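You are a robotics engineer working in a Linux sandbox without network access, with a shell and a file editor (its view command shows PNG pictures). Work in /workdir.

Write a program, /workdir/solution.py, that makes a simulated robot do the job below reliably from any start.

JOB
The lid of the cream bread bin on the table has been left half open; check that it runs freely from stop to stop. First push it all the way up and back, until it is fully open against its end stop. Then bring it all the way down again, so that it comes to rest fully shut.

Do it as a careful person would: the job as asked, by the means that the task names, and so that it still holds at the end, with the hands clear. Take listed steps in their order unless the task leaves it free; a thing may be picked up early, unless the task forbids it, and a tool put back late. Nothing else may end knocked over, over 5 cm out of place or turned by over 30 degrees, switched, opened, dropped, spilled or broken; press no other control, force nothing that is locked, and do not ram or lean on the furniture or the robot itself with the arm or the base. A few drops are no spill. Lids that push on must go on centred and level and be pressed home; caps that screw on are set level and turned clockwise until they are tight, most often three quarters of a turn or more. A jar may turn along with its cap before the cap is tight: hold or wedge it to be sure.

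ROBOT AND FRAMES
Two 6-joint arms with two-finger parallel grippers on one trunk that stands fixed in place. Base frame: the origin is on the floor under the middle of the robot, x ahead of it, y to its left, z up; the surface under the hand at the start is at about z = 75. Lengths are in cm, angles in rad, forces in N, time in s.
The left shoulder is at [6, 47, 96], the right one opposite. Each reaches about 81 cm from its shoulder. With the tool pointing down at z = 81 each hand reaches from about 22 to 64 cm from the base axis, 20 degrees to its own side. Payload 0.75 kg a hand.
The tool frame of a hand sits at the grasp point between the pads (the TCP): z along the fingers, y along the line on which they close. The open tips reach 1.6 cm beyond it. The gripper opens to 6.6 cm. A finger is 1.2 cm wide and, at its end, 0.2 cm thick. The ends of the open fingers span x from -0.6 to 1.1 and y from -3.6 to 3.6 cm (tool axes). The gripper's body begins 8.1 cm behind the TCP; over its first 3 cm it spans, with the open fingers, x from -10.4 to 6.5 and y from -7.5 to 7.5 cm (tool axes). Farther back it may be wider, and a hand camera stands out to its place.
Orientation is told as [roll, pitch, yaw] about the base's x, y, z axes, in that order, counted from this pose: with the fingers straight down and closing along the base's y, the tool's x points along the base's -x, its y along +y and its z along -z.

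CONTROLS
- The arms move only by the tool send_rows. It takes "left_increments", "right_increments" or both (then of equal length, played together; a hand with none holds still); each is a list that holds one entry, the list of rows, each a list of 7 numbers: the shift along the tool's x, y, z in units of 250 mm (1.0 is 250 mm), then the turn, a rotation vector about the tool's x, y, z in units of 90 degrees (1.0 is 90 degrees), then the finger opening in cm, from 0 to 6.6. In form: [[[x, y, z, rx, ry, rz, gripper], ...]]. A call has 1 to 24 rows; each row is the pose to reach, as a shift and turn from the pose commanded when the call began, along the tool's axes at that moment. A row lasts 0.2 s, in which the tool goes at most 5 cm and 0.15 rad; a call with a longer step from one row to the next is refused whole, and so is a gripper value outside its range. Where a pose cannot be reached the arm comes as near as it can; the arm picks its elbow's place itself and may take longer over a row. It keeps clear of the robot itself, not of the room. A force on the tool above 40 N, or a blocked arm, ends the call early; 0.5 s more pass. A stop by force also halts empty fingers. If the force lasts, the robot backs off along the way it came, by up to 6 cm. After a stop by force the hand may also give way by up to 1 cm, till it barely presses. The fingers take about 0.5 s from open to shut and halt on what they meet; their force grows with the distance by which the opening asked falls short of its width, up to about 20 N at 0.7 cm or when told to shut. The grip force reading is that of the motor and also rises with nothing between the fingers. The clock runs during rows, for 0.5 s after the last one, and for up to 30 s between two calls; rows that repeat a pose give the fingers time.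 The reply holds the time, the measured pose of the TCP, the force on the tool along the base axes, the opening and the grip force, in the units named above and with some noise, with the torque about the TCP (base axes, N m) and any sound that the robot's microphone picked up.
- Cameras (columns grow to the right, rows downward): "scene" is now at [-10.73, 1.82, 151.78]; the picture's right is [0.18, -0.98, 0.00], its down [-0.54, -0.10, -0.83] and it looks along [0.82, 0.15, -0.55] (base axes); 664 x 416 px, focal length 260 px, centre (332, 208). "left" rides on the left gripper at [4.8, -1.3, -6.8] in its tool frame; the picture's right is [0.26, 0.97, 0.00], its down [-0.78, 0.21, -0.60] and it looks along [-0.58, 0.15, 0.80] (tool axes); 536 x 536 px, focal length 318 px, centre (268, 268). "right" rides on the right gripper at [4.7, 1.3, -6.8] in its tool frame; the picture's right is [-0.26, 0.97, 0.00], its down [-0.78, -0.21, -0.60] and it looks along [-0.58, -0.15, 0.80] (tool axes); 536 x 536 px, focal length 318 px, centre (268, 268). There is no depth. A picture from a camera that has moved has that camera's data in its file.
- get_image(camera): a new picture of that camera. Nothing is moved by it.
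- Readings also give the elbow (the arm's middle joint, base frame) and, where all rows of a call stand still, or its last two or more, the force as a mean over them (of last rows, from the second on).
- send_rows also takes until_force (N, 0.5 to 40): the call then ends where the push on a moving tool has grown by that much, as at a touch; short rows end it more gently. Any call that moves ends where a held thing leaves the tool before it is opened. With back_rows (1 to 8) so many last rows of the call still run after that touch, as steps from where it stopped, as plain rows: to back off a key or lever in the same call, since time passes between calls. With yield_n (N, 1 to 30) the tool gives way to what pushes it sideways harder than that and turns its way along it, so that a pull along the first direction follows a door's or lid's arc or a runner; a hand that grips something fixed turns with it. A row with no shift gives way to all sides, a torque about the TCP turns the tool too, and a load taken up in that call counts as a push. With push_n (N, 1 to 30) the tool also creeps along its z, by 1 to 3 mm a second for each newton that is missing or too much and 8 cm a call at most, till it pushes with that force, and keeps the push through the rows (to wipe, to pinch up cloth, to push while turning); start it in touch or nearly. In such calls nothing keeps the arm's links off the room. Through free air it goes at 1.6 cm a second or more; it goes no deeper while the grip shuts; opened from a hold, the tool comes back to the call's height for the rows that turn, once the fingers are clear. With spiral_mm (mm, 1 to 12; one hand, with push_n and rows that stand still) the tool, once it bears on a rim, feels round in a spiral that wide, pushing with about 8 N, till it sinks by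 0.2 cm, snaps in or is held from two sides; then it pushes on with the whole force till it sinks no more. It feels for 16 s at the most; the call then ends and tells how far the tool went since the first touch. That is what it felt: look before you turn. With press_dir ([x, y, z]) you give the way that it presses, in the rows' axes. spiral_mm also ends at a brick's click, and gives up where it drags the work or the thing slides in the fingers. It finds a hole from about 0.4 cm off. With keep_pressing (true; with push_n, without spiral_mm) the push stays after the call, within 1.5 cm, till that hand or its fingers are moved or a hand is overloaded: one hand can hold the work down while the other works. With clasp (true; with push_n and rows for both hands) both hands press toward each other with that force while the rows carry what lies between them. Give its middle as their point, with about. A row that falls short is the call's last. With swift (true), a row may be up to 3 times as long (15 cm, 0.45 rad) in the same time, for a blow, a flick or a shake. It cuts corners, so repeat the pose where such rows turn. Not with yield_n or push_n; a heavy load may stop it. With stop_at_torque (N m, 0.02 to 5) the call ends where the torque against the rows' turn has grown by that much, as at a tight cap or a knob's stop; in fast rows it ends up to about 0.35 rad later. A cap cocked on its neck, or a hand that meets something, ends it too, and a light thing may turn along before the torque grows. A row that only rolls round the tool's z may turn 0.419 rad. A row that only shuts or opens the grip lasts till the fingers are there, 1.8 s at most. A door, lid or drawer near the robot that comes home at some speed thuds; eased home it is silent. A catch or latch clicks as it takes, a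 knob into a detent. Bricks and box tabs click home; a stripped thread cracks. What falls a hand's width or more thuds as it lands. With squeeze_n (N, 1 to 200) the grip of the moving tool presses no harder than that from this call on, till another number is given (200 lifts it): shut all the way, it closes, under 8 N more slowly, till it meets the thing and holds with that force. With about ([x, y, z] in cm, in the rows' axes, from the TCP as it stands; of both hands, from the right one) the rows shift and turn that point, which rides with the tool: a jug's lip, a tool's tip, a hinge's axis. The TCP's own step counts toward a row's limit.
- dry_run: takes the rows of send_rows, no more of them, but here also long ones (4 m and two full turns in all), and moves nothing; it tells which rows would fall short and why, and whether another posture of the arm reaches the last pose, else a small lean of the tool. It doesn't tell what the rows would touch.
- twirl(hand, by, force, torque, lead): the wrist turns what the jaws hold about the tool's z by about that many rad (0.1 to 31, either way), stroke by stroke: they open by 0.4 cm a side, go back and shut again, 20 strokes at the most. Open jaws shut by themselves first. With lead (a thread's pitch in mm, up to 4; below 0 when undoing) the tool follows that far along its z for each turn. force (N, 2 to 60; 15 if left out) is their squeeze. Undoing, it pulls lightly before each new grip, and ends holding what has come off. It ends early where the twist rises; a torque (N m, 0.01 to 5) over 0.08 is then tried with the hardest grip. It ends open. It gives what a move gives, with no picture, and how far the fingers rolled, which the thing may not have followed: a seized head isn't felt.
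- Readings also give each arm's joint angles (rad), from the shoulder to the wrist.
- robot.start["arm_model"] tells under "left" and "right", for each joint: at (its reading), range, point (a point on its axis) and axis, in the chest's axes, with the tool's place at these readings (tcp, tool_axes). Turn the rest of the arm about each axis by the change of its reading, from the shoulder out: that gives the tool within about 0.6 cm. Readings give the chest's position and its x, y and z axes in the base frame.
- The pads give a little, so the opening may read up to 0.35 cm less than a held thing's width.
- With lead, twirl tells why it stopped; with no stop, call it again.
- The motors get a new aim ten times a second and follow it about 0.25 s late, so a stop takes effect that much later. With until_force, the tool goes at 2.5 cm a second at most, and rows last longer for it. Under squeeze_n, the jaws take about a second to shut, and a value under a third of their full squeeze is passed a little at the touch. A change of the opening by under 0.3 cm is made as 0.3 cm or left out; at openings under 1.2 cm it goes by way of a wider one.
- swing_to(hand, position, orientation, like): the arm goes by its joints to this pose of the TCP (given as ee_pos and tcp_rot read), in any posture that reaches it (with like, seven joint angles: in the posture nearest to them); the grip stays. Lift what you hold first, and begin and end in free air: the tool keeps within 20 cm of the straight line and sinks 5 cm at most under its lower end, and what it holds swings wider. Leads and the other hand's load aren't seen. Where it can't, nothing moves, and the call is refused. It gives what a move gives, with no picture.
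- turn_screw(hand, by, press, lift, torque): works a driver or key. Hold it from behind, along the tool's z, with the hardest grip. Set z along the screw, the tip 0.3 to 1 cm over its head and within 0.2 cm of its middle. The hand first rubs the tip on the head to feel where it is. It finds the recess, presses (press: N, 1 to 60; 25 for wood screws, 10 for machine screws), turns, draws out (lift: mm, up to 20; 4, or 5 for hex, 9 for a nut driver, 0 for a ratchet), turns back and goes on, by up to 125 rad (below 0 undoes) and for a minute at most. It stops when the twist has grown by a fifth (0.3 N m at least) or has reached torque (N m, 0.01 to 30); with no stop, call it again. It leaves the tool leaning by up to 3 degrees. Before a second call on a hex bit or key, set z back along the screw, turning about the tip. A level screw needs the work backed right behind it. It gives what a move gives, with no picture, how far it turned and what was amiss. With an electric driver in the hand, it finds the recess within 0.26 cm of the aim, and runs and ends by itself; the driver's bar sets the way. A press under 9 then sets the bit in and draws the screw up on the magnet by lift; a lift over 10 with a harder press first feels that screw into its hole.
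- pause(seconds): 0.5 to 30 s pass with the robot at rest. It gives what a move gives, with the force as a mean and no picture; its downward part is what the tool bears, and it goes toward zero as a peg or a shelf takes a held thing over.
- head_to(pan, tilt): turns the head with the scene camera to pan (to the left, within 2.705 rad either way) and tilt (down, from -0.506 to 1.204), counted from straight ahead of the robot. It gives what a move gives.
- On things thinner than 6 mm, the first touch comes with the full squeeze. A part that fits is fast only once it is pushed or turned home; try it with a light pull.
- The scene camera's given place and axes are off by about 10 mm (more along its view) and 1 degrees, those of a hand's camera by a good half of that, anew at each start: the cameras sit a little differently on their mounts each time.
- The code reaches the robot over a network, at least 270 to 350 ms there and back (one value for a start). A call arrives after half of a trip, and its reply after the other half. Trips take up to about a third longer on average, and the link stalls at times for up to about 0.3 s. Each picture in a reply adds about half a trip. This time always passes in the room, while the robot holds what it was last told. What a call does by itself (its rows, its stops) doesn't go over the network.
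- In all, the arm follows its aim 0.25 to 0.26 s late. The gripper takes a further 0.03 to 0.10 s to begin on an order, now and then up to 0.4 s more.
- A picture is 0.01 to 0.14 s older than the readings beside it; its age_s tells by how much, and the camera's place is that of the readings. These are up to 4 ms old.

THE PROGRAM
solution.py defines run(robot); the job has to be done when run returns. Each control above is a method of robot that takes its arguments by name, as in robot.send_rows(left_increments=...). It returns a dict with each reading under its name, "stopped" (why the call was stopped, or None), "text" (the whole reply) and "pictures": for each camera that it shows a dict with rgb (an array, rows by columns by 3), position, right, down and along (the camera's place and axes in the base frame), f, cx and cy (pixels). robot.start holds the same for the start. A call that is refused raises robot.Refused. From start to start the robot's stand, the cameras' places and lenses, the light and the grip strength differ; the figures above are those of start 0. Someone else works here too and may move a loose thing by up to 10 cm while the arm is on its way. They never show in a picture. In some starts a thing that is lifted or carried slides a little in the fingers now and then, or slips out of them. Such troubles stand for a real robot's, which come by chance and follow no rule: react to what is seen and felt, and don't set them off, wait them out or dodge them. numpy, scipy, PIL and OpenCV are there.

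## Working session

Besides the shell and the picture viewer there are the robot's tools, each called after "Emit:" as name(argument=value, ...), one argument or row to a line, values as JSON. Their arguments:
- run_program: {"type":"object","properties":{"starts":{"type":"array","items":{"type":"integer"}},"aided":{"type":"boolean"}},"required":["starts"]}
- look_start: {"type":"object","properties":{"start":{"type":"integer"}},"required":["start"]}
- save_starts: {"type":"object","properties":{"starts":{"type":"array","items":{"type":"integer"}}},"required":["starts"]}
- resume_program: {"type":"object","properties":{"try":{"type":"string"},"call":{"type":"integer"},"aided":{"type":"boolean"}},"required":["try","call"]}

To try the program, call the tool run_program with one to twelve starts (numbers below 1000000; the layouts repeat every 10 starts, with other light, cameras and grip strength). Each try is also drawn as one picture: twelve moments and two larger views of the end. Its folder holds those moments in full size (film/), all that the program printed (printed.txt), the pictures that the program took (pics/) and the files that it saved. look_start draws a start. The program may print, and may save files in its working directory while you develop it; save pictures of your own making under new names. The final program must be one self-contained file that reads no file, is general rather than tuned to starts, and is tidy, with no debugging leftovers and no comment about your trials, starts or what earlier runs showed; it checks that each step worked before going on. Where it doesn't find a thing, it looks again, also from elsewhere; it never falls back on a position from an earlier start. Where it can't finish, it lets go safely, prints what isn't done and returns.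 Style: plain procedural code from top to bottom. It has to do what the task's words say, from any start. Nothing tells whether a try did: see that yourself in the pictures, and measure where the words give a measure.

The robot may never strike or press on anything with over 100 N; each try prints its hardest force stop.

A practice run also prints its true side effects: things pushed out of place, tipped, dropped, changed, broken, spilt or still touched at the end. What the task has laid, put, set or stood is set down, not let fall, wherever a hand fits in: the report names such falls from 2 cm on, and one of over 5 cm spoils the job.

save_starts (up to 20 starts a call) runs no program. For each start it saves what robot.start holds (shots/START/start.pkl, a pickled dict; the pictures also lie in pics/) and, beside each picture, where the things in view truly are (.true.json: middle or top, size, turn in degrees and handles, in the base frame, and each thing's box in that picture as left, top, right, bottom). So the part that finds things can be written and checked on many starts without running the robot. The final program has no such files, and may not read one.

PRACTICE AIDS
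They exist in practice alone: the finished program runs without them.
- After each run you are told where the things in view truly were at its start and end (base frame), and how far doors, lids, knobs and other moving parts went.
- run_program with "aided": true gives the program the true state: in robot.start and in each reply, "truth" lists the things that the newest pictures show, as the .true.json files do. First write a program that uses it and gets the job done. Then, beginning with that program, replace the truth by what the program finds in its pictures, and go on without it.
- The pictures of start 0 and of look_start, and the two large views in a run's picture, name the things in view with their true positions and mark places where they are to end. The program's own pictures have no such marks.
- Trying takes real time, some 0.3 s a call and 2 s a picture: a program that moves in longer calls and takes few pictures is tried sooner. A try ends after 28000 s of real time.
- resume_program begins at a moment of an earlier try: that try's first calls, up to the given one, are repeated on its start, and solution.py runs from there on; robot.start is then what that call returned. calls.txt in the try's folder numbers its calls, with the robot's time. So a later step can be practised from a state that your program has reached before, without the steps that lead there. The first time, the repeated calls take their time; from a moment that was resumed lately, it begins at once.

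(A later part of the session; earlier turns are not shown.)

Emit:
run_program(
  starts=[20,21,22,23,24,25],
  aided=true,
)

```text
start 20: the program ran to its end; ended at 109 s after 73 calls; force stops 0; side effects: none; picture: runs/006_start20/film.png
truly, at the start (base frame, cm): bread bin lid middle [56.5, -10.0, 91.0], turned to 35.0 degrees (shut 0.0, open 78.0); bread slice middle [56.3, -17.1, 76.6]; bread bin middle [55.1, -10.0, 84.2], turned -90.0 degrees; pink bowl middle [51.5, 20.5, 77.5], turned -90.0 degrees; bread slice middle [56.1, -2.7, 76.6]
truly, at the end (base frame, cm): bread bin lid middle [48.4, -10.0, 86.6], turned to -0.0 degrees (shut 0.0, open 78.0); chocolate chip middle [47.8, -58.4, 77.3], turned -26.0 degrees; chocolate chip middle [47.6, -57.2, 76.4], turned -18.0 degrees; chocolate chip middle [48.4, -57.7, 76.9], turned 67.0 degrees; chocolate chip middle [48.9, -54.8, 76.0], turned -25.0 degrees; chocolate chip middle [50.2, -53.3, 76.0], turned -33.0 degrees
truly, parts that move: bread bin lid turns from 0 (shut) to 78 (open) degrees: 35 at the start, -0 to 78 on the way, -0 at the end; kitchen scale tare button slides from 0 (shut) to 2 (open) mm: -0 at the start, -0 to -0 on the way, -0 at the end
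6.0] -90.0 0
  lid 5.9 gap 0.48   t 81 tcp [ 40.15 -11.36  81.83] F [5.7 0.8 3.8] w 0.32 [1. 1. 1.]   | 6.9 [ 0.1 -1.3 -0.9] [59.4, -10.0, 76.0] -90.0 0
  lid 4.7 gap 0.47 push 5.0   t 82 tcp [ 40.05 -11.35  81.51] F [6.  1.9 4.1] w 0.32 [1. 1. 1.]   | 6.0 [ 0.1 -1.2 -0.9] [59.4, -10.0, 76.0] -90.0 0
  lid 3.8 gap 0.46 push 5.3   t 83 tcp [ 39.9  -11.37  81.15] F [5.  2.3 3.7] w 0.32 [1. 1. 1.]   | 4.8 [ 0.2 -1.3 -0.8] [59.4, -10.0, 76.0] -90.0 0
  lid 2.7 gap 0.42 push 4.7   t 85 tcp [ 39.82 -11.37  80.88] F [3.8 0.6 4. ] w 0.32 [1. 1. 1.]   | 4.1 [ 0.1 -1.3 -0.8] [59.4, -10.0, 76.0] -90.0 0
  lid 1.9 gap 0.41 push 4.7   t 86 tcp [ 39.72 -11.37  80.45] F [ 4.9 -0.8  4.2] w 0.32 [1. 1. 1.]   | 2.9 [ 0.2 -1.3 -0.8] [59.4, -10.0, 76.0] -90.0 0
  lid 0.6 gap 0.41 push 5.2   t 88 tcp [ 39.66 -11.39  80.14] F [5.3 1.5 4.6] w 0.32 [1. 1. 1.]   | 2.0 [ 0.2 -1.3 -0.9] [59.4, -10.0, 76.0] -90.0 0
  lid -0.3 gap 0.42 push 5.6   t 89 tcp [ 39.54 -11.37  79.72] F [5.3 1.3 4.2] w 0.32 [1. 1. 1.]   | 0.8 [ 0.1 -1.3 -0.9] [59.4, -10.0, 76.0] -90.0 0
  lid -1.5 gap 0.38 push 5.3   t 90 tcp [ 39.47 -11.38  79.42] F [-0.6 -5.1  8.2] w 0.32 [1. 1. 1.]   | -0.0 [ 0.2 -1.3 -0.9] [59.4, -10.0, 76.0] -90.0 0
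  lid -2.4 gap 0.36 push 7.9   t 92 tcp [ 39.52 -11.36  79.39] F [-1.8 -9.3 12.9] w 0.32 [1. 1. 1.]   | -0.0 [ 0.2 -1.3 -0.9] [59.4, -10.0, 76.0] -90.0 0
  lid -2.4 gap 0.42 push 12.2   t 93 tcp [ 39.59 -11.32  79.3 ] F [-0.6 -6.2 13.5] w 0.28 [1. 1. 1.]   | -0.0 [ 0.3 -1.2 -1. ] [59.4, -10.0, 76.0] -90.0 0
  lid -2.7 gap 0.50 push 13.0   t 94 tcp [ 39.59 -11.33  79.31] F [ 3.6 -1.4  3.4] w 0.28 [1. 1. 1.]   | -0.0 [ 0.3 -1.2 -1. ] [59.4, -10.0, 76.0] -90.0 0
   t 97 tcp [ 39.46 -11.21  79.3 ] F [-1.4 -0.9 -0.1] w 3.56 [1. 1. 1.]   | -0.0 [ 0.2 -1.1 -1. ] [59.4, -10.0, 76.0] -90.0 0
   t 98 tcp [ 38.6  -11.38  79.58] F [  6.9   9.5 -10.4] w 3.6 [ 1. -1.  1.]   | -0.0 [-0.7 -1.3 -0.7] [59.4, -10.0, 76.0] -90.0 0
   t 99 tcp [ 37.56 -11.76  81.43] F [ 8.1  9.4 -9.8] w 3.6 [ 1. -1.  1.]   | -0.0 [-1.7 -1.7  1.1] [59.4, -10.0, 76.0] -90.0 0
   t 101 tcp [ 34.41 -13.01  85.38] F [ 7.2  9.9 -7.8] w 3.6 [ 1. -1.  1.]   | -0.0 [-4.9 -2.9  5.1] [59.4, -10.0, 76.0] -90.0 0
   t 105 tcp [ 34.68 -12.09 102.91] F [-0.5  0.2 -8.5] w 6.6 [ 1. -1. -1.]   | -0.0 [-4.6 -2.  22.6] [59.4, -10.0, 76.0] -90.0 0
  fit -0.1:0.80/27 0.3:0.80/25 33.3:0.78/5 33.5:0.78/5 71.3:0.74/15 71.4:0.74/15 71.6:0.74/15
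The lid stands at -0 degrees.
Done: the lid ran up to its open stop and back, and rests shut.

start 21: the program ran to its end; ended at 105 s after 72 calls; force stops 0; side effects: none; picture: runs/006_start21/film.png
truly, at the start (base frame, cm): bread bin lid middle [51.5, -10.0, 91.0], turned to 35.0 degrees (shut 0.0, open 78.0); bread slice middle [51.3, -17.1, 76.6]; bread bin middle [50.1, -10.0, 84.2], turned -90.0 degrees; bread slice middle [51.1, -2.7, 76.6]; pink bowl middle [46.5, 20.5, 77.5], turned -90.0 degrees; yellow bowl middle [45.6, -56.3, 77.5], turned -90.0 degrees; chocolate chip middle [41.8, -57.5, 76.7], turned -122.0 degrees; chocolate chip middle [42.6, -57.2, 76.4], turned -18.0 degrees; chocolate chip middle [59.0, -47.7, 77.7], turned -166.0 degrees; chocolate chip middle [43.4, -57.7, 76.9], turned 67.0 degrees; chocolate chip middle [42.8, -58.4, 77.3], turned -26.0 degrees; chocolate chip middle [45.2, -56.2, 75.9], turned -179.0 degrees; chocolate chip middle [57.5, -49.2, 76.6], turned 155.0 degrees; chocolate chip middle [60.6, -47.2, 77.7], turned 117.0 degrees; chocolate chip middle [60.1, -47.9, 77.9], turned -147.0 degrees; chocolate chip middle [44.5, -57.4, 75.9], turned -32.0 degrees
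truly, at the end (base frame, cm): bread bin lid middle [43.4, -10.1, 86.6], turned to -0.0 degrees (shut 0.0, open 78.0); kitchen scale tare button middle [42.6, 38.0, 76.9], slid to -0.0 (shut 0.0, open 0.2); chocolate chip middle [41.8, -57.5, 76.7], turned -122.0 degrees; chocolate chip middle [44.1, -53.7, 76.0], turned 12.0 degrees; chocolate chip middle [42.8, -55.3, 76.0], turned -50.0 degrees; chocolate chip middle [42.8, -58.4, 77.3], turned -26.0 degrees; chocolate chip middle [42.6, -57.2, 76.4], turned -18.0 degrees; chocolate chip middle [45.2, -53.3, 76.0], turned -33.0 degrees; chocolate chip middle [43.4, -57.7, 76.9], turned 67.0 degrees; chocolate chip middle [43.9, -54.8, 76.0], turned -25.0 degrees; chocolate chip middle [42.7, -56.4, 76.0], turned 175.0 degrees; yellow bowl middle [45.6, -56.3, 77.5], turned -90.0 degrees; chocolate chip middle [45.2, -56.2, 75.9], turned -179.0 degrees; chocolate chip middle [44.5, -57.4, 75.9], turned -32.0 degrees; kitchen scale middle [51.2, 43.5, 75.9], turned -90.0 degrees; chocolate chip middle [44.6, -58.6, 76.2], turned 156.0 degrees
truly, parts that move: bread bin lid turns from 0 (shut) to 78 (open) degrees: 35 at the start, -0 to 78 on the way, -0 at the end; kitchen scale tare button slides from 0 (shut) to 2 (open) mm: -0 at the start, -0 to -0 on the way, -0 at the end
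54.4, -10.0, 76.0] -90.0 0
  lid 12.9 gap 0.23   t 78 tcp [ 35.49 -12.23  82.81] F [6.7 0.3 4.4] w 0.52 [1. 1. 1.]   | 8.7 [ 0.3 -2.1 -0.5] [54.4, -10.0, 76.0] -90.0 0
  lid 8.7 gap 0.24   t 79 tcp [ 35.21 -12.22  81.94] F [ 5.3 -0.6  5.3] w 0.52 [1. 1. 1.]   | 6.1 [ 0.3 -2.1 -0.5] [54.4, -10.0, 76.0] -90.0 0
  lid 6.2 gap 0.27   t 81 tcp [ 35.1  -12.25  81.66] F [5.6 1.  4.8] w 0.52 [1. 1. 1.]   | 5.3 [ 0.3 -2.2 -0.4] [54.4, -10.0, 76.0] -90.0 0
  lid 5.3 gap 0.25 push 5.9   t 82 tcp [ 34.98 -12.25  81.26] F [ 4.1 -1.1  5. ] w 0.52 [1. 1. 1.]   | 4.1 [ 0.3 -2.2 -0.4] [54.4, -10.0, 76.0] -90.0 0
  lid 4.1 gap 0.25 push 5.8   t 84 tcp [ 34.92 -12.25  80.95] F [ 6.9 -1.   4.9] w 0.52 [1. 1. 1.]   | 3.2 [ 0.3 -2.2 -0.5] [54.4, -10.0, 76.0] -90.0 0
  lid 3.2 gap 0.28 push 6.3   t 85 tcp [ 34.85 -12.26  80.71] F [7.5 1.2 4.3] w 0.52 [1. 1. 1.]   | 2.5 [ 0.4 -2.2 -0.5] [54.4, -10.0, 76.0] -90.0 0
  lid 2.5 gap 0.28 push 5.8   t 86 tcp [ 34.73 -12.28  80.26] F [6.6 1.6 5.9] w 0.52 [1. 1. 1.]   | 1.2 [ 0.3 -2.2 -0.4] [54.4, -10.0, 76.0] -90.0 0
  lid 1.2 gap 0.27 push 7.2   t 88 tcp [ 34.71 -12.3   80.02] F [ 7.8 -0.1  6. ] w 0.52 [1. 1. 1.]   | 0.5 [ 0.4 -2.2 -0.5] [54.4, -10.0, 76.0] -90.0 0
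  lid 0.6 gap 0.31 push 7.6   t 89 tcp [ 34.65 -12.29  79.85] F [ 4.3 -3.6 10.2] w 0.52 [1. 1. 1.]   | -0.0 [ 0.4 -2.2 -0.5] [54.4, -10.0, 76.0] -90.0 0
  lid 0.1 gap 0.29 push 10.9   t 90 tcp [ 34.67 -12.28  79.84] F [ 1.  -2.7 12.4] w 0.49 [1. 1. 1.]   | -0.0 [ 0.4 -2.2 -0.5] [54.4, -10.0, 76.0] -90.0 0
  lid -0.0 gap 0.31 push 12.3   t 92 tcp [ 34.65 -12.3   79.85] F [ 7.5  1.4 -0.7] w 0.55 [1. 1. 1.]   | -0.0 [ 0.4 -2.2 -0.5] [54.4, -10.0, 76.0] -90.0 0
   t 93 tcp [ 34.13 -12.15  79.61] F [1.1 2.1 1.2] w 3.64 [1. 1. 1.]   | -0.0 [-0.2 -2.1 -0.7] [54.4, -10.0, 76.0] -90.0 0
   t 94 tcp [ 34.04 -12.35  80.38] F [  6.9  12.  -11.4] w 3.64 [ 0.9 -1.   1. ]   | -0.0 [-0.3 -2.2  0.1] [54.4, -10.0, 76.0] -90.0 0
   t 96 tcp [ 32.64 -12.86  81.97] F [  6.7  10.7 -10.6] w 3.64 [ 1. -1.  1.]   | -0.0 [-1.7 -2.8  1.7] [54.4, -10.0, 76.0] -90.0 0
   t 97 tcp [ 29.43 -13.86  85.85] F [ 5.9 12.  -8.7] w 3.64 [ 1. -1.  1.]   | -0.0 [-4.9 -3.8  5.5] [54.4, -10.0, 76.0] -90.0 0
   t 101 tcp [ 29.6  -12.71 102.91] F [ 1.8  0.5 -9.6] w 6.6 [ 1. -1. -1.]   | -0.0 [-4.7 -2.6 22.6] [54.4, -10.0, 76.0] -90.0 0
  fit -1.3:0.94/27 9.9:0.94/2 25.5:0.94/2 42.2:0.93/4 42.7:0.93/4 80.7:0.92/7 94.3:0.92/26
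The lid stands at -1 degrees.
Done: the lid ran up to its open stop and back, and rests shut.

start 22: the program ran to its end; ended at 153 s after 101 calls; force stops 0; side effects: none; picture: runs/006_start22/film.png
truly, at the start (base frame, cm): bread bin lid middle [61.5, -5.0, 91.0], turned to 35.0 degrees (shut 0.0, open 78.0); pink bowl middle [56.5, 25.5, 77.5], turned -90.0 degrees; bread slice middle [61.1, 2.3, 76.6]; bread bin middle [60.1, -5.0, 84.2], turned -90.0 degrees
truly, at the end (base frame, cm): bread bin lid middle [53.3, -5.1, 86.6], turned to -0.0 degrees (shut 0.0, open 78.0)
truly, parts that move: bread bin lid turns from 0 (shut) to 78 (open) degrees: 35 at the start, -0 to 78 on the way, -0 at the end; kitchen scale tare button slides from 0 (shut) to 2 (open) mm: -0 at the start, -0 to -0 on the way, -0 at the end
[64.3, -5.0, 76.0] -90.0 0
  lid 5.3 gap 0.66 push 4.4   t 125 tcp [44.96 -6.44 81.37] F [9.5 5.  4.3] w 0.34 [1. 1. 1.]   | 5.6 [ 0.3 -1.3 -0.8] [64.3, -5.0, 76.0] -90.0 0
  lid 3.9 gap 0.69 push 6.3   t 126 tcp [44.86 -6.43 81.01] F [6.9 1.6 4.4] w 0.34 [1. 1. 1.]   | 4.4 [ 0.3 -1.3 -0.9] [64.3, -5.0, 76.0] -90.0 0
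  lid 2.8 gap 0.69 push 5.8   t 128 tcp [44.8  -6.46 80.75] F [8.7 3.2 3.8] w 0.34 [1. 1. 1.]   | 3.8 [ 0.3 -1.4 -0.8] [64.3, -5.0, 76.0] -90.0 0
  lid 2.1 gap 0.70 push 5.6   t 129 tcp [44.71 -6.46 80.46] F [9.6 3.4 4.2] w 0.34 [1. 1. 1.]   | 2.9 [ 0.2 -1.4 -0.8] [64.3, -5.0, 76.0] -90.0 0
  lid 1.2 gap 0.68 push 6.2   t 131 tcp [44.62 -6.44 80.16] F [8.7 3.6 3. ] w 0.34 [1. 1. 1.]   | 2.0 [ 0.2 -1.3 -0.8] [64.3, -5.0, 76.0] -90.0 0
  lid 0.3 gap 0.66 push 4.8   t 132 tcp [44.56 -6.48 79.84] F [7.5 1.6 3.7] w 0.34 [1. 1. 1.]   | 1.2 [ 0.3 -1.4 -0.9] [64.3, -5.0, 76.0] -90.0 0
  lid -0.6 gap 0.67 push 5.3   t 134 tcp [44.46 -6.47 79.45] F [6.1 0.6 5.3] w 0.34 [1. 1. 1.]   | -0.0 [ 0.3 -1.4 -0.8] [64.3, -5.0, 76.0] -90.0 0
  lid -1.8 gap 0.64 push 6.5   t 135 tcp [44.47 -6.47 79.44] F [6.2 0.8 6.7] w 0.34 [1.  1.  0.8]   | -0.0 [ 0.3 -1.4 -0.9] [64.3, -5.0, 76.0] -90.0 0
  lid -1.8 gap 0.65 push 7.9   t 136 tcp [44.49 -6.46 79.42] F [ 0.2 -5.2 13.3] w 0.34 [1.  1.  0.7]   | -0.0 [ 0.3 -1.4 -0.9] [64.3, -5.0, 76.0] -90.0 0
  lid -1.9 gap 0.67 push 13.0   t 138 tcp [44.5  -6.46 79.41] F [ -7.2 -17.2  18.8] w 0.34 [1.  1.  0.5]   | -0.0 [ 0.3 -1.4 -0.9] [64.3, -5.0, 76.0] -90.0 0
  lid -1.9 gap 0.69 push 16.7   t 139 tcp [44.5  -6.47 79.42] F [-3.7 -9.6  7.9] w 0.34 [1.  1.  0.5]   | -0.0 [ 0.3 -1.4 -0.9] [64.3, -5.0, 76.0] -90.0 0
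   t 140 tcp [43.91 -6.01 79.11] F [-1.9 -4.   4.9] w 3.63 [1.  1.  0.5]   | -0.0 [-0.3 -0.9 -1.2] [64.3, -5.0, 76.0] -90.0 0
   t 142 tcp [43.76 -7.12 79.21] F [  7.5  11.8 -10.8] w 3.63 [-0.6 -1.   1. ]   | -0.0 [-0.4 -2.  -1.1] [64.3, -5.0, 76.0] -90.0 0
   t 143 tcp [42.01 -7.14 81.04] F [  8.6  10.5 -10.4] w 3.63 [ 1. -1.  1.]   | -0.0 [-2.2 -2.   0.7] [64.3, -5.0, 76.0] -90.0 0
   t 145 tcp [38.33 -8.99 83.92] F [ 7.8 10.6 -9.9] w 3.63 [ 1. -1.  1.]   | -0.0 [-5.9 -3.9  3.6] [64.3, -5.0, 76.0] -90.0 0
   t 149 tcp [ 38.41  -8.47 102.49] F [-0.1  0.1 -9.5] w 6.59 [ 1. -1.  1.]   | -0.0 [-5.8 -3.4 22.2] [64.3, -5.0, 76.0] -90.0 0
  fit -0.9:0.94/30 27.0:0.94/5 27.6:0.94/4 64.2:0.92/22 64.8:0.93/21 65.3:0.93/20 65.8:0.93/19
The lid stands at -1 degrees.
Done: the lid ran up to its open stop and back, and rests shut.

start 23: the program ran to its end; ended at 109 s after 73 calls; force stops 0; side effects: none; picture: runs/006_start23/film.png
truly, at the start (base frame, cm): bread bin lid middle [56.5, -10.0, 91.0], turned to 35.0 degrees (shut 0.0, open 78.0); bread bin middle [55.1, -10.0, 84.2], turned -90.0 degrees; bread slice middle [56.3, -17.1, 76.6]; bread slice middle [56.1, -2.7, 76.6]; pink bowl middle [51.5, 20.5, 77.5], turned -90.0 degrees
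truly, at the end (base frame, cm): bread bin lid middle [48.4, -10.0, 86.6], turned to -0.0 degrees (shut 0.0, open 78.0); chocolate chip middle [47.8, -58.4, 77.3], turned -26.0 degrees; chocolate chip middle [48.9, -54.8, 76.0], turned -25.0 degrees; yellow bowl middle [50.6, -56.3, 77.5], turned -90.0 degrees
truly, parts that move: bread bin lid turns from 0 (shut) to 78 (open) degrees: 35 at the start, -0 to 78 on the way, -0 at the end; kitchen scale tare button slides from 0 (shut) to 2 (open) mm: -0 at the start, -0 to -0 on the way, -0 at the end
0] -90.0 0
  lid 6.1 gap 0.17   t 82 tcp [ 39.42 -10.81  81.99] F [ 2.  -0.1  5.8] w 0.42 [1. 1. 1.]   | 6.8 [-0.6 -0.8 -0.7] [59.4, -10.0, 76.0] -90.0 0
  lid 4.7 gap 0.15 push 6.1   t 83 tcp [ 39.37 -10.83  81.81] F [6.5 3.4 5.1] w 0.42 [1. 1. 1.]   | 6.4 [-0.5 -0.8 -0.7] [59.4, -10.0, 76.0] -90.0 0
  lid 4.2 gap 0.15 push 6.4   t 84 tcp [ 39.23 -10.84  81.39] F [4.8 1.8 4.5] w 0.42 [1. 1. 1.]   | 5.1 [-0.6 -0.8 -0.7] [59.4, -10.0, 76.0] -90.0 0
  lid 2.9 gap 0.13 push 5.4   t 86 tcp [ 39.11 -10.85  81.  ] F [4.5 1.  6. ] w 0.42 [1. 1. 1.]   | 4.1 [-0.6 -0.8 -0.7] [59.4, -10.0, 76.0] -90.0 0
  lid 1.8 gap 0.11 push 6.8   t 87 tcp [ 39.   -10.85  80.53] F [ 2.5 -2.2  5.2] w 0.41 [1. 1. 1.]   | 2.8 [-0.6 -0.8 -0.8] [59.4, -10.0, 76.0] -90.0 0
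  lid 0.5 gap 0.12 push 5.6   t 89 tcp [ 38.91 -10.86  80.25] F [ 3.3 -0.6  5.1] w 0.41 [1. 1. 1.]   | 2.0 [-0.6 -0.9 -0.8] [59.4, -10.0, 76.0] -90.0 0
  lid -0.4 gap 0.09 push 5.7   t 90 tcp [ 38.83 -10.87  79.83] F [ 4.8 -1.3  5.6] w 0.41 [1. 1. 1.]   | 0.9 [-0.6 -0.9 -0.8] [59.4, -10.0, 76.0] -90.0 0
  lid -1.6 gap 0.10 push 6.5   t 92 tcp [ 38.78 -10.88  79.51] F [ 1.2 -2.6  7.1] w 0.41 [1. 1. 1.]   | -0.0 [-0.5 -0.9 -0.8] [59.4, -10.0, 76.0] -90.0 0
  lid -2.5 gap 0.10 push 7.2   t 93 tcp [ 38.79 -10.89  79.5 ] F [ 1.1 -5.2 11.1] w 0.41 [1. 1. 1.]   | -0.0 [-0.5 -0.9 -0.8] [59.4, -10.0, 76.0] -90.0 0
  lid -2.5 gap 0.12 push 11.1   t 94 tcp [ 38.79 -10.87  79.43] F [ 0.9 -4.1 12.4] w 0.4 [1. 1. 1.]   | -0.0 [-0.5 -0.9 -0.9] [59.4, -10.0, 76.0] -90.0 0
  lid -2.7 gap 0.12 push 12.3   t 95 tcp [ 38.79 -10.88  79.45] F [4.6 0.1 0.7] w 0.39 [1. 1. 1.]   | -0.0 [-0.5 -0.9 -0.8] [59.4, -10.0, 76.0] -90.0 0
   t 97 tcp [ 38.49 -10.73  79.38] F [4.3 2.9 1. ] w 3.59 [1. 1. 1.]   | -0.0 [-0.8 -0.7 -0.9] [59.4, -10.0, 76.0] -90.0 0
   t 98 tcp [ 38.15 -11.01  79.82] F [ 7.9 13.2 -9.6] w 3.59 [ 1. -1.  1.]   | -0.0 [-1.1 -1.  -0.5] [59.4, -10.0, 76.0] -90.0 0
   t 100 tcp [ 36.81 -11.34  81.63] F [ 8.6 11.5 -9.9] w 3.59 [ 1. -1.  1.]   | -0.0 [-2.5 -1.3  1.3] [59.4, -10.0, 76.0] -90.0 0
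   t 101 tcp [ 33.52 -12.44  85.39] F [ 7.  11.2 -9. ] w 3.59 [ 1. -1.  1.]   | -0.0 [-5.8 -2.4  5.1] [59.4, -10.0, 76.0] -90.0 0
   t 105 tcp [ 33.67 -11.45 102.9 ] F [ 0.  -0.4 -9.7] w 6.59 [ 1. -1. -1.]   | -0.0 [-5.6 -1.4 22.6] [59.4, -10.0, 76.0] -90.0 0
  fit -0.6:0.92/27 11.5:0.92/3 25.7:0.92/1 38.0:0.91/3 64.8:0.88/9 71.5:0.88/7 94.6:0.80/29
The lid stands at -1 degrees.
Done: the lid ran up to its open stop and back, and rests shut.

start 24: the program ran to its end; ended at 111 s after 72 calls; force stops 0; side effects: none; picture: runs/006_start24/film.png
truly, at the start (base frame, cm): bread bin lid middle [51.5, -10.0, 91.0], turned to 35.0 degrees (shut 0.0, open 78.0); bread bin middle [50.1, -10.0, 84.2], turned -90.0 degrees; pink bowl middle [46.5, 20.5, 77.5], turned -90.0 degrees; bread slice middle [51.3, -17.2, 76.6]; bread slice middle [51.1, -2.7, 76.6]; kitchen scale tare button middle [42.6, 38.0, 76.9], slid to -0.0 (shut 0.0, open 0.2)
truly, at the end (base frame, cm): bread bin lid middle [42.9, -10.3, 86.6], turned to -0.0 degrees (shut 0.0, open 78.0); chocolate chip middle [41.8, -57.5, 76.7], turned -122.0 degrees; chocolate chip middle [44.1, -53.7, 76.0], turned 12.0 degrees; chocolate chip middle [42.8, -55.3, 76.0], turned -50.0 degrees; chocolate chip middle [42.8, -58.4, 77.3], turned -26.0 degrees; chocolate chip middle [42.6, -57.2, 76.4], turned -18.0 degrees; chocolate chip middle [45.2, -53.3, 76.0], turned -33.0 degrees; chocolate chip middle [43.4, -57.7, 76.9], turned 67.0 degrees; chocolate chip middle [43.9, -54.8, 76.0], turned -25.0 degrees; chocolate chip middle [42.7, -56.4, 76.0], turned 175.0 degrees; yellow bowl middle [45.6, -56.4, 77.5], turned -90.0 degrees; chocolate chip middle [45.1, -56.2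, 75.9], turned -179.0 degrees; chocolate chip middle [44.5, -58.6, 76.2], turned 156.0 degrees; kitchen scale middle [51.2, 43.5, 75.9], turned -90.0 degrees; chocolate chip middle [46.2, -56.9, 75.9], turned -94.0 degrees; chocolate chip middle [47.4, -56.3, 75.9], turned -149.0 degrees
truly, parts that move: bread bin lid turns from 0 (shut) to 78 (open) degrees: 35 at the start, -0 to 78 on the way, -0 at the end; kitchen scale tare button slides from 0 (shut) to 2 (open) mm: -0 at the start, -0 to -0 on the way, -0 at the end
6.0] -90.0 0
  lid 13.2 gap 0.61   t 82 tcp [ 36.64 -13.79  82.65] F [11.7  2.8  2.3] w 0.41 [1. 1. 1.]   | 8.1 [ 1.8 -3.5 -0.4] [54.1, -10.1, 76.0] -90.0 0
  lid 9.2 gap 0.64   t 84 tcp [ 36.29 -13.79  81.64] F [13.6  2.3  3. ] w 0.38 [1. 1. 1.]   | 5.1 [ 1.9 -3.5 -0.5] [54.1, -10.1, 76.0] -89.0 0
  lid 6.2 gap 0.65   t 85 tcp [ 36.15 -13.82  81.3 ] F [12.   3.3  3.6] w 0.38 [1. 1. 1.]   | 4.1 [ 1.9 -3.5 -0.4] [54.0, -10.1, 76.0] -89.0 0
  lid 5.1 gap 0.63 push 6.1   t 87 tcp [ 36.1  -13.82  80.97] F [11.9  2.6  3.6] w 0.38 [1. 1. 1.]   | 3.0 [ 1.9 -3.5 -0.4] [54.0, -10.1, 76.0] -89.0 0
  lid 4.2 gap 0.68 push 6.1   t 88 tcp [ 36.02 -13.81  80.73] F [13.7  4.1  3.3] w 0.38 [1. 1. 1.]   | 2.3 [ 1.9 -3.5 -0.4] [54.0, -10.1, 76.0] -89.0 0
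  lid 3.4 gap 0.66 push 6.2   t 90 tcp [ 35.99 -13.81  80.43] F [13.8  3.4  3.6] w 0.38 [1. 1. 1.]   | 1.4 [ 2.  -3.5 -0.4] [54.0, -10.1, 76.0] -89.0 0
  lid 2.6 gap 0.70 push 6.5   t 91 tcp [ 35.89 -13.83  80.13] F [14.3  4.6  3.4] w 0.38 [1. 1. 1.]   | 0.6 [ 2.  -3.5 -0.4] [54.0, -10.1, 76.0] -89.0 0
  lid 1.7 gap 0.69 push 6.4   t 93 tcp [ 35.84 -13.84  79.94] F [12.4  2.6  6.4] w 0.38 [1. 1. 1.]   | -0.0 [ 2.  -3.4 -0.4] [53.9, -10.1, 76.0] -89.0 0
  lid 1.1 gap 0.69 push 9.0   t 94 tcp [ 35.87 -13.84  79.94] F [ 9.5 -2.1 12.6] w 0.38 [1. 1. 1.]   | -0.0 [ 2.1 -3.4 -0.4] [53.9, -10.1, 76.0] -89.0 0
  lid 1.1 gap 0.72 push 14.4   t 96 tcp [ 35.89 -13.84  79.95] F [ 6.1 -6.3 19.9] w 0.38 [1. 1. 1.]   | -0.0 [ 2.1 -3.4 -0.3] [53.9, -10.1, 76.0] -89.0 0
  lid 1.2 gap 0.73 push 20.7   t 97 tcp [ 35.85 -13.86  79.94] F [ 7.4 -3.   6.3] w 0.38 [1. 1. 1.]   | -0.0 [ 2.1 -3.5 -0.4] [53.9, -10.1, 76.0] -89.0 0
   t 98 tcp [ 34.91 -13.44  79.41] F [1.6 1.4 4.6] w 3.57 [1. 1. 1.]   | -0.0 [ 1.1 -3.  -0.9] [53.9, -10.1, 76.0] -89.0 0
   t 100 tcp [ 35.41 -14.29  80.3 ] F [  4.9  11.1 -10.5] w 3.57 [-1. -1.  1.]   | -0.0 [ 1.6 -3.9  0. ] [53.9, -10.1, 76.0] -89.0 0
   t 101 tcp [ 33.52 -14.22  81.97] F [ 6.6  9.3 -9.5] w 3.57 [ 1. -1.  1.]   | -0.0 [-0.3 -3.8  1.7] [53.9, -10.1, 76.0] -89.0 0
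   t 103 tcp [ 30.56 -15.38  85.79] F [ 6.4 10.6 -8. ] w 3.57 [ 1. -1.  1.]   | -0.0 [-3.2 -5.   5.5] [53.9, -10.1, 76.0] -89.0 0
   t 107 tcp [ 30.87 -14.38 103.15] F [ 0.3  2.7 -8.7] w 6.58 [ 1. -1. -1.]   | -0.0 [-2.9 -4.  22.9] [53.9, -10.1, 76.0] -89.0 0
  fit -0.8:0.87/26 27.6:0.87/4 27.8:0.86/4 51.2:0.85/-5 66.4:0.85/15 66.5:0.85/15 66.6:0.84/15
The lid stands at -1 degrees.
Done: the lid ran up to its open stop and back, and rests shut.

start 25: the program ran to its end; ended at 112 s after 73 calls; force stops 0; side effects: none; picture: runs/006_start25/film.png
truly, at the start (base frame, cm): bread bin lid middle [61.5, -5.0, 91.0], turned to 35.0 degrees (shut 0.0, open 78.0); bread bin middle [60.1, -5.0, 84.2], turned -90.0 degrees; bread slice middle [61.3, -12.1, 76.6]; bread slice middle [61.1, 2.3, 76.6]; pink bowl middle [56.5, 25.5, 77.5], turned -90.0 degrees
truly, at the end (base frame, cm): bread bin lid middle [53.4, -5.0, 86.6], turned to -0.0 degrees (shut 0.0, open 78.0)
truly, parts that move: bread bin lid turns from 0 (shut) to 78 (open) degrees: 35 at the start, -0 to 78 on the way, -0 at the end; kitchen scale tare button slides from 0 (shut) to 2 (open) mm: -0 at the start, -0 to -0 on the way, -0 at the end
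5 2.8 3.4] w 0.47 [1. 1. 1.]   | 9.1 [-0.9 -0.1 -0.4] [64.4, -5.0, 76.0] -90.0 0
  lid 8.5 gap 0.14   t 84 tcp [43.99 -5.09 82.16] F [8.2 3.6 1.8] w 0.47 [1. 1. 1.]   | 6.7 [-0.9 -0.1 -0.4] [64.4, -5.0, 76.0] -90.0 0
  lid 6.1 gap 0.15   t 85 tcp [43.83 -5.08 81.81] F [8.2 2.9 3.6] w 0.43 [1. 1. 1.]   | 5.6 [-1.  -0.1 -0.5] [64.4, -5.0, 76.0] -90.0 0
  lid 5.0 gap 0.11 push 5.3   t 86 tcp [43.73 -5.08 81.49] F [7.3 3.2 4. ] w 0.43 [1. 1. 1.]   | 4.7 [-1.  -0.1 -0.4] [64.4, -5.0, 76.0] -90.0 0
  lid 4.1 gap 0.10 push 5.5   t 88 tcp [43.65 -5.1  81.2 ] F [6.9 2.7 3.6] w 0.43 [1. 1. 1.]   | 3.9 [-1.  -0.1 -0.5] [64.4, -5.0, 76.0] -90.0 0
  lid 3.2 gap 0.11 push 5.0   t 89 tcp [43.53 -5.09 80.85] F [7.  2.6 4.3] w 0.43 [1. 1. 1.]   | 2.9 [-1.  -0.1 -0.5] [64.4, -5.0, 76.0] -90.0 0
  lid 2.2 gap 0.08 push 5.7   t 91 tcp [43.43 -5.1  80.43] F [7.4 2.7 4.2] w 0.43 [1. 1. 1.]   | 1.7 [-1.  -0.1 -0.5] [64.4, -5.0, 76.0] -90.0 0
  lid 1.0 gap 0.08 push 5.7   t 92 tcp [43.33 -5.11 80.11] F [7.5 2.9 4.8] w 0.43 [1. 1. 1.]   | 0.7 [-1.1 -0.1 -0.5] [64.4, -5.0, 76.0] -90.0 0
  lid 0.1 gap 0.06 push 6.3   t 94 tcp [43.27 -5.1  79.84] F [7.2 1.7 5. ] w 0.43 [1. 1. 1.]   | -0.0 [-1.  -0.1 -0.5] [64.4, -5.0, 76.0] -90.0 0
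  lid -0.7 gap 0.05 push 6.5   t 95 tcp [43.28 -5.08 79.83] F [ 2.8 -2.7 10.7] w 0.43 [1.  1.  0.9]   | -0.0 [-1.  -0.1 -0.5] [64.4, -5.0, 76.0] -90.0 0
  lid -0.7 gap 0.06 push 11.0   t 97 tcp [43.29 -5.07 79.82] F [-1.9 -6.2 14.4] w 0.43 [1.  1.  0.8]   | -0.0 [-1.  -0.1 -0.5] [64.4, -5.0, 76.0] -90.0 0
  lid -0.8 gap 0.08 push 13.6   t 98 tcp [43.28 -5.08 79.83] F [ 0.8 -2.4  4.1] w 0.43 [1.  1.  0.8]   | -0.0 [-1.  -0.1 -0.5] [64.4, -5.0, 76.0] -90.0 0
   t 100 tcp [42.85 -4.88 79.59] F [2.7 3.9 1.8] w 3.63 [1.  1.  0.8]   | -0.0 [-1.4  0.1 -0.7] [64.4, -5.0, 76.0] -90.0 0
   t 101 tcp [42.5  -5.43 79.86] F [ 5.8 10.8 -9.7] w 3.63 [ 1. -1.  1.]   | -0.0 [-1.8 -0.4 -0.4] [64.4, -5.0, 76.0] -90.0 0
   t 102 tcp [41.   -5.98 81.4 ] F [ 8.6 10.8 -9.7] w 3.63 [ 1. -1.  1.]   | -0.0 [-3.3 -1.   1.1] [64.4, -5.0, 76.0] -90.0 0
   t 104 tcp [37.06 -7.61 84.46] F [ 5.7 10.2 -9.4] w 3.63 [ 1. -1.  1.]   | -0.0 [-7.2 -2.6  4.2] [64.4, -5.0, 76.0] -90.0 0
   t 108 tcp [ 37.07  -7.22 102.67] F [ 0.3 -0.2 -8.7] w 6.6 [ 1. -1.  1.]   | -0.0 [-7.2 -2.2 22.4] [64.4, -5.0, 76.0] -90.0 0
  fit -1.4:0.93/24 24.1:0.93/4 24.9:0.92/3 41.2:0.92/5 62.9:0.92/9 63.3:0.92/9 79.2:0.92/10
The lid stands at -1 degrees.
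Done: the lid ran up to its open stop and back, and rests shut.
```

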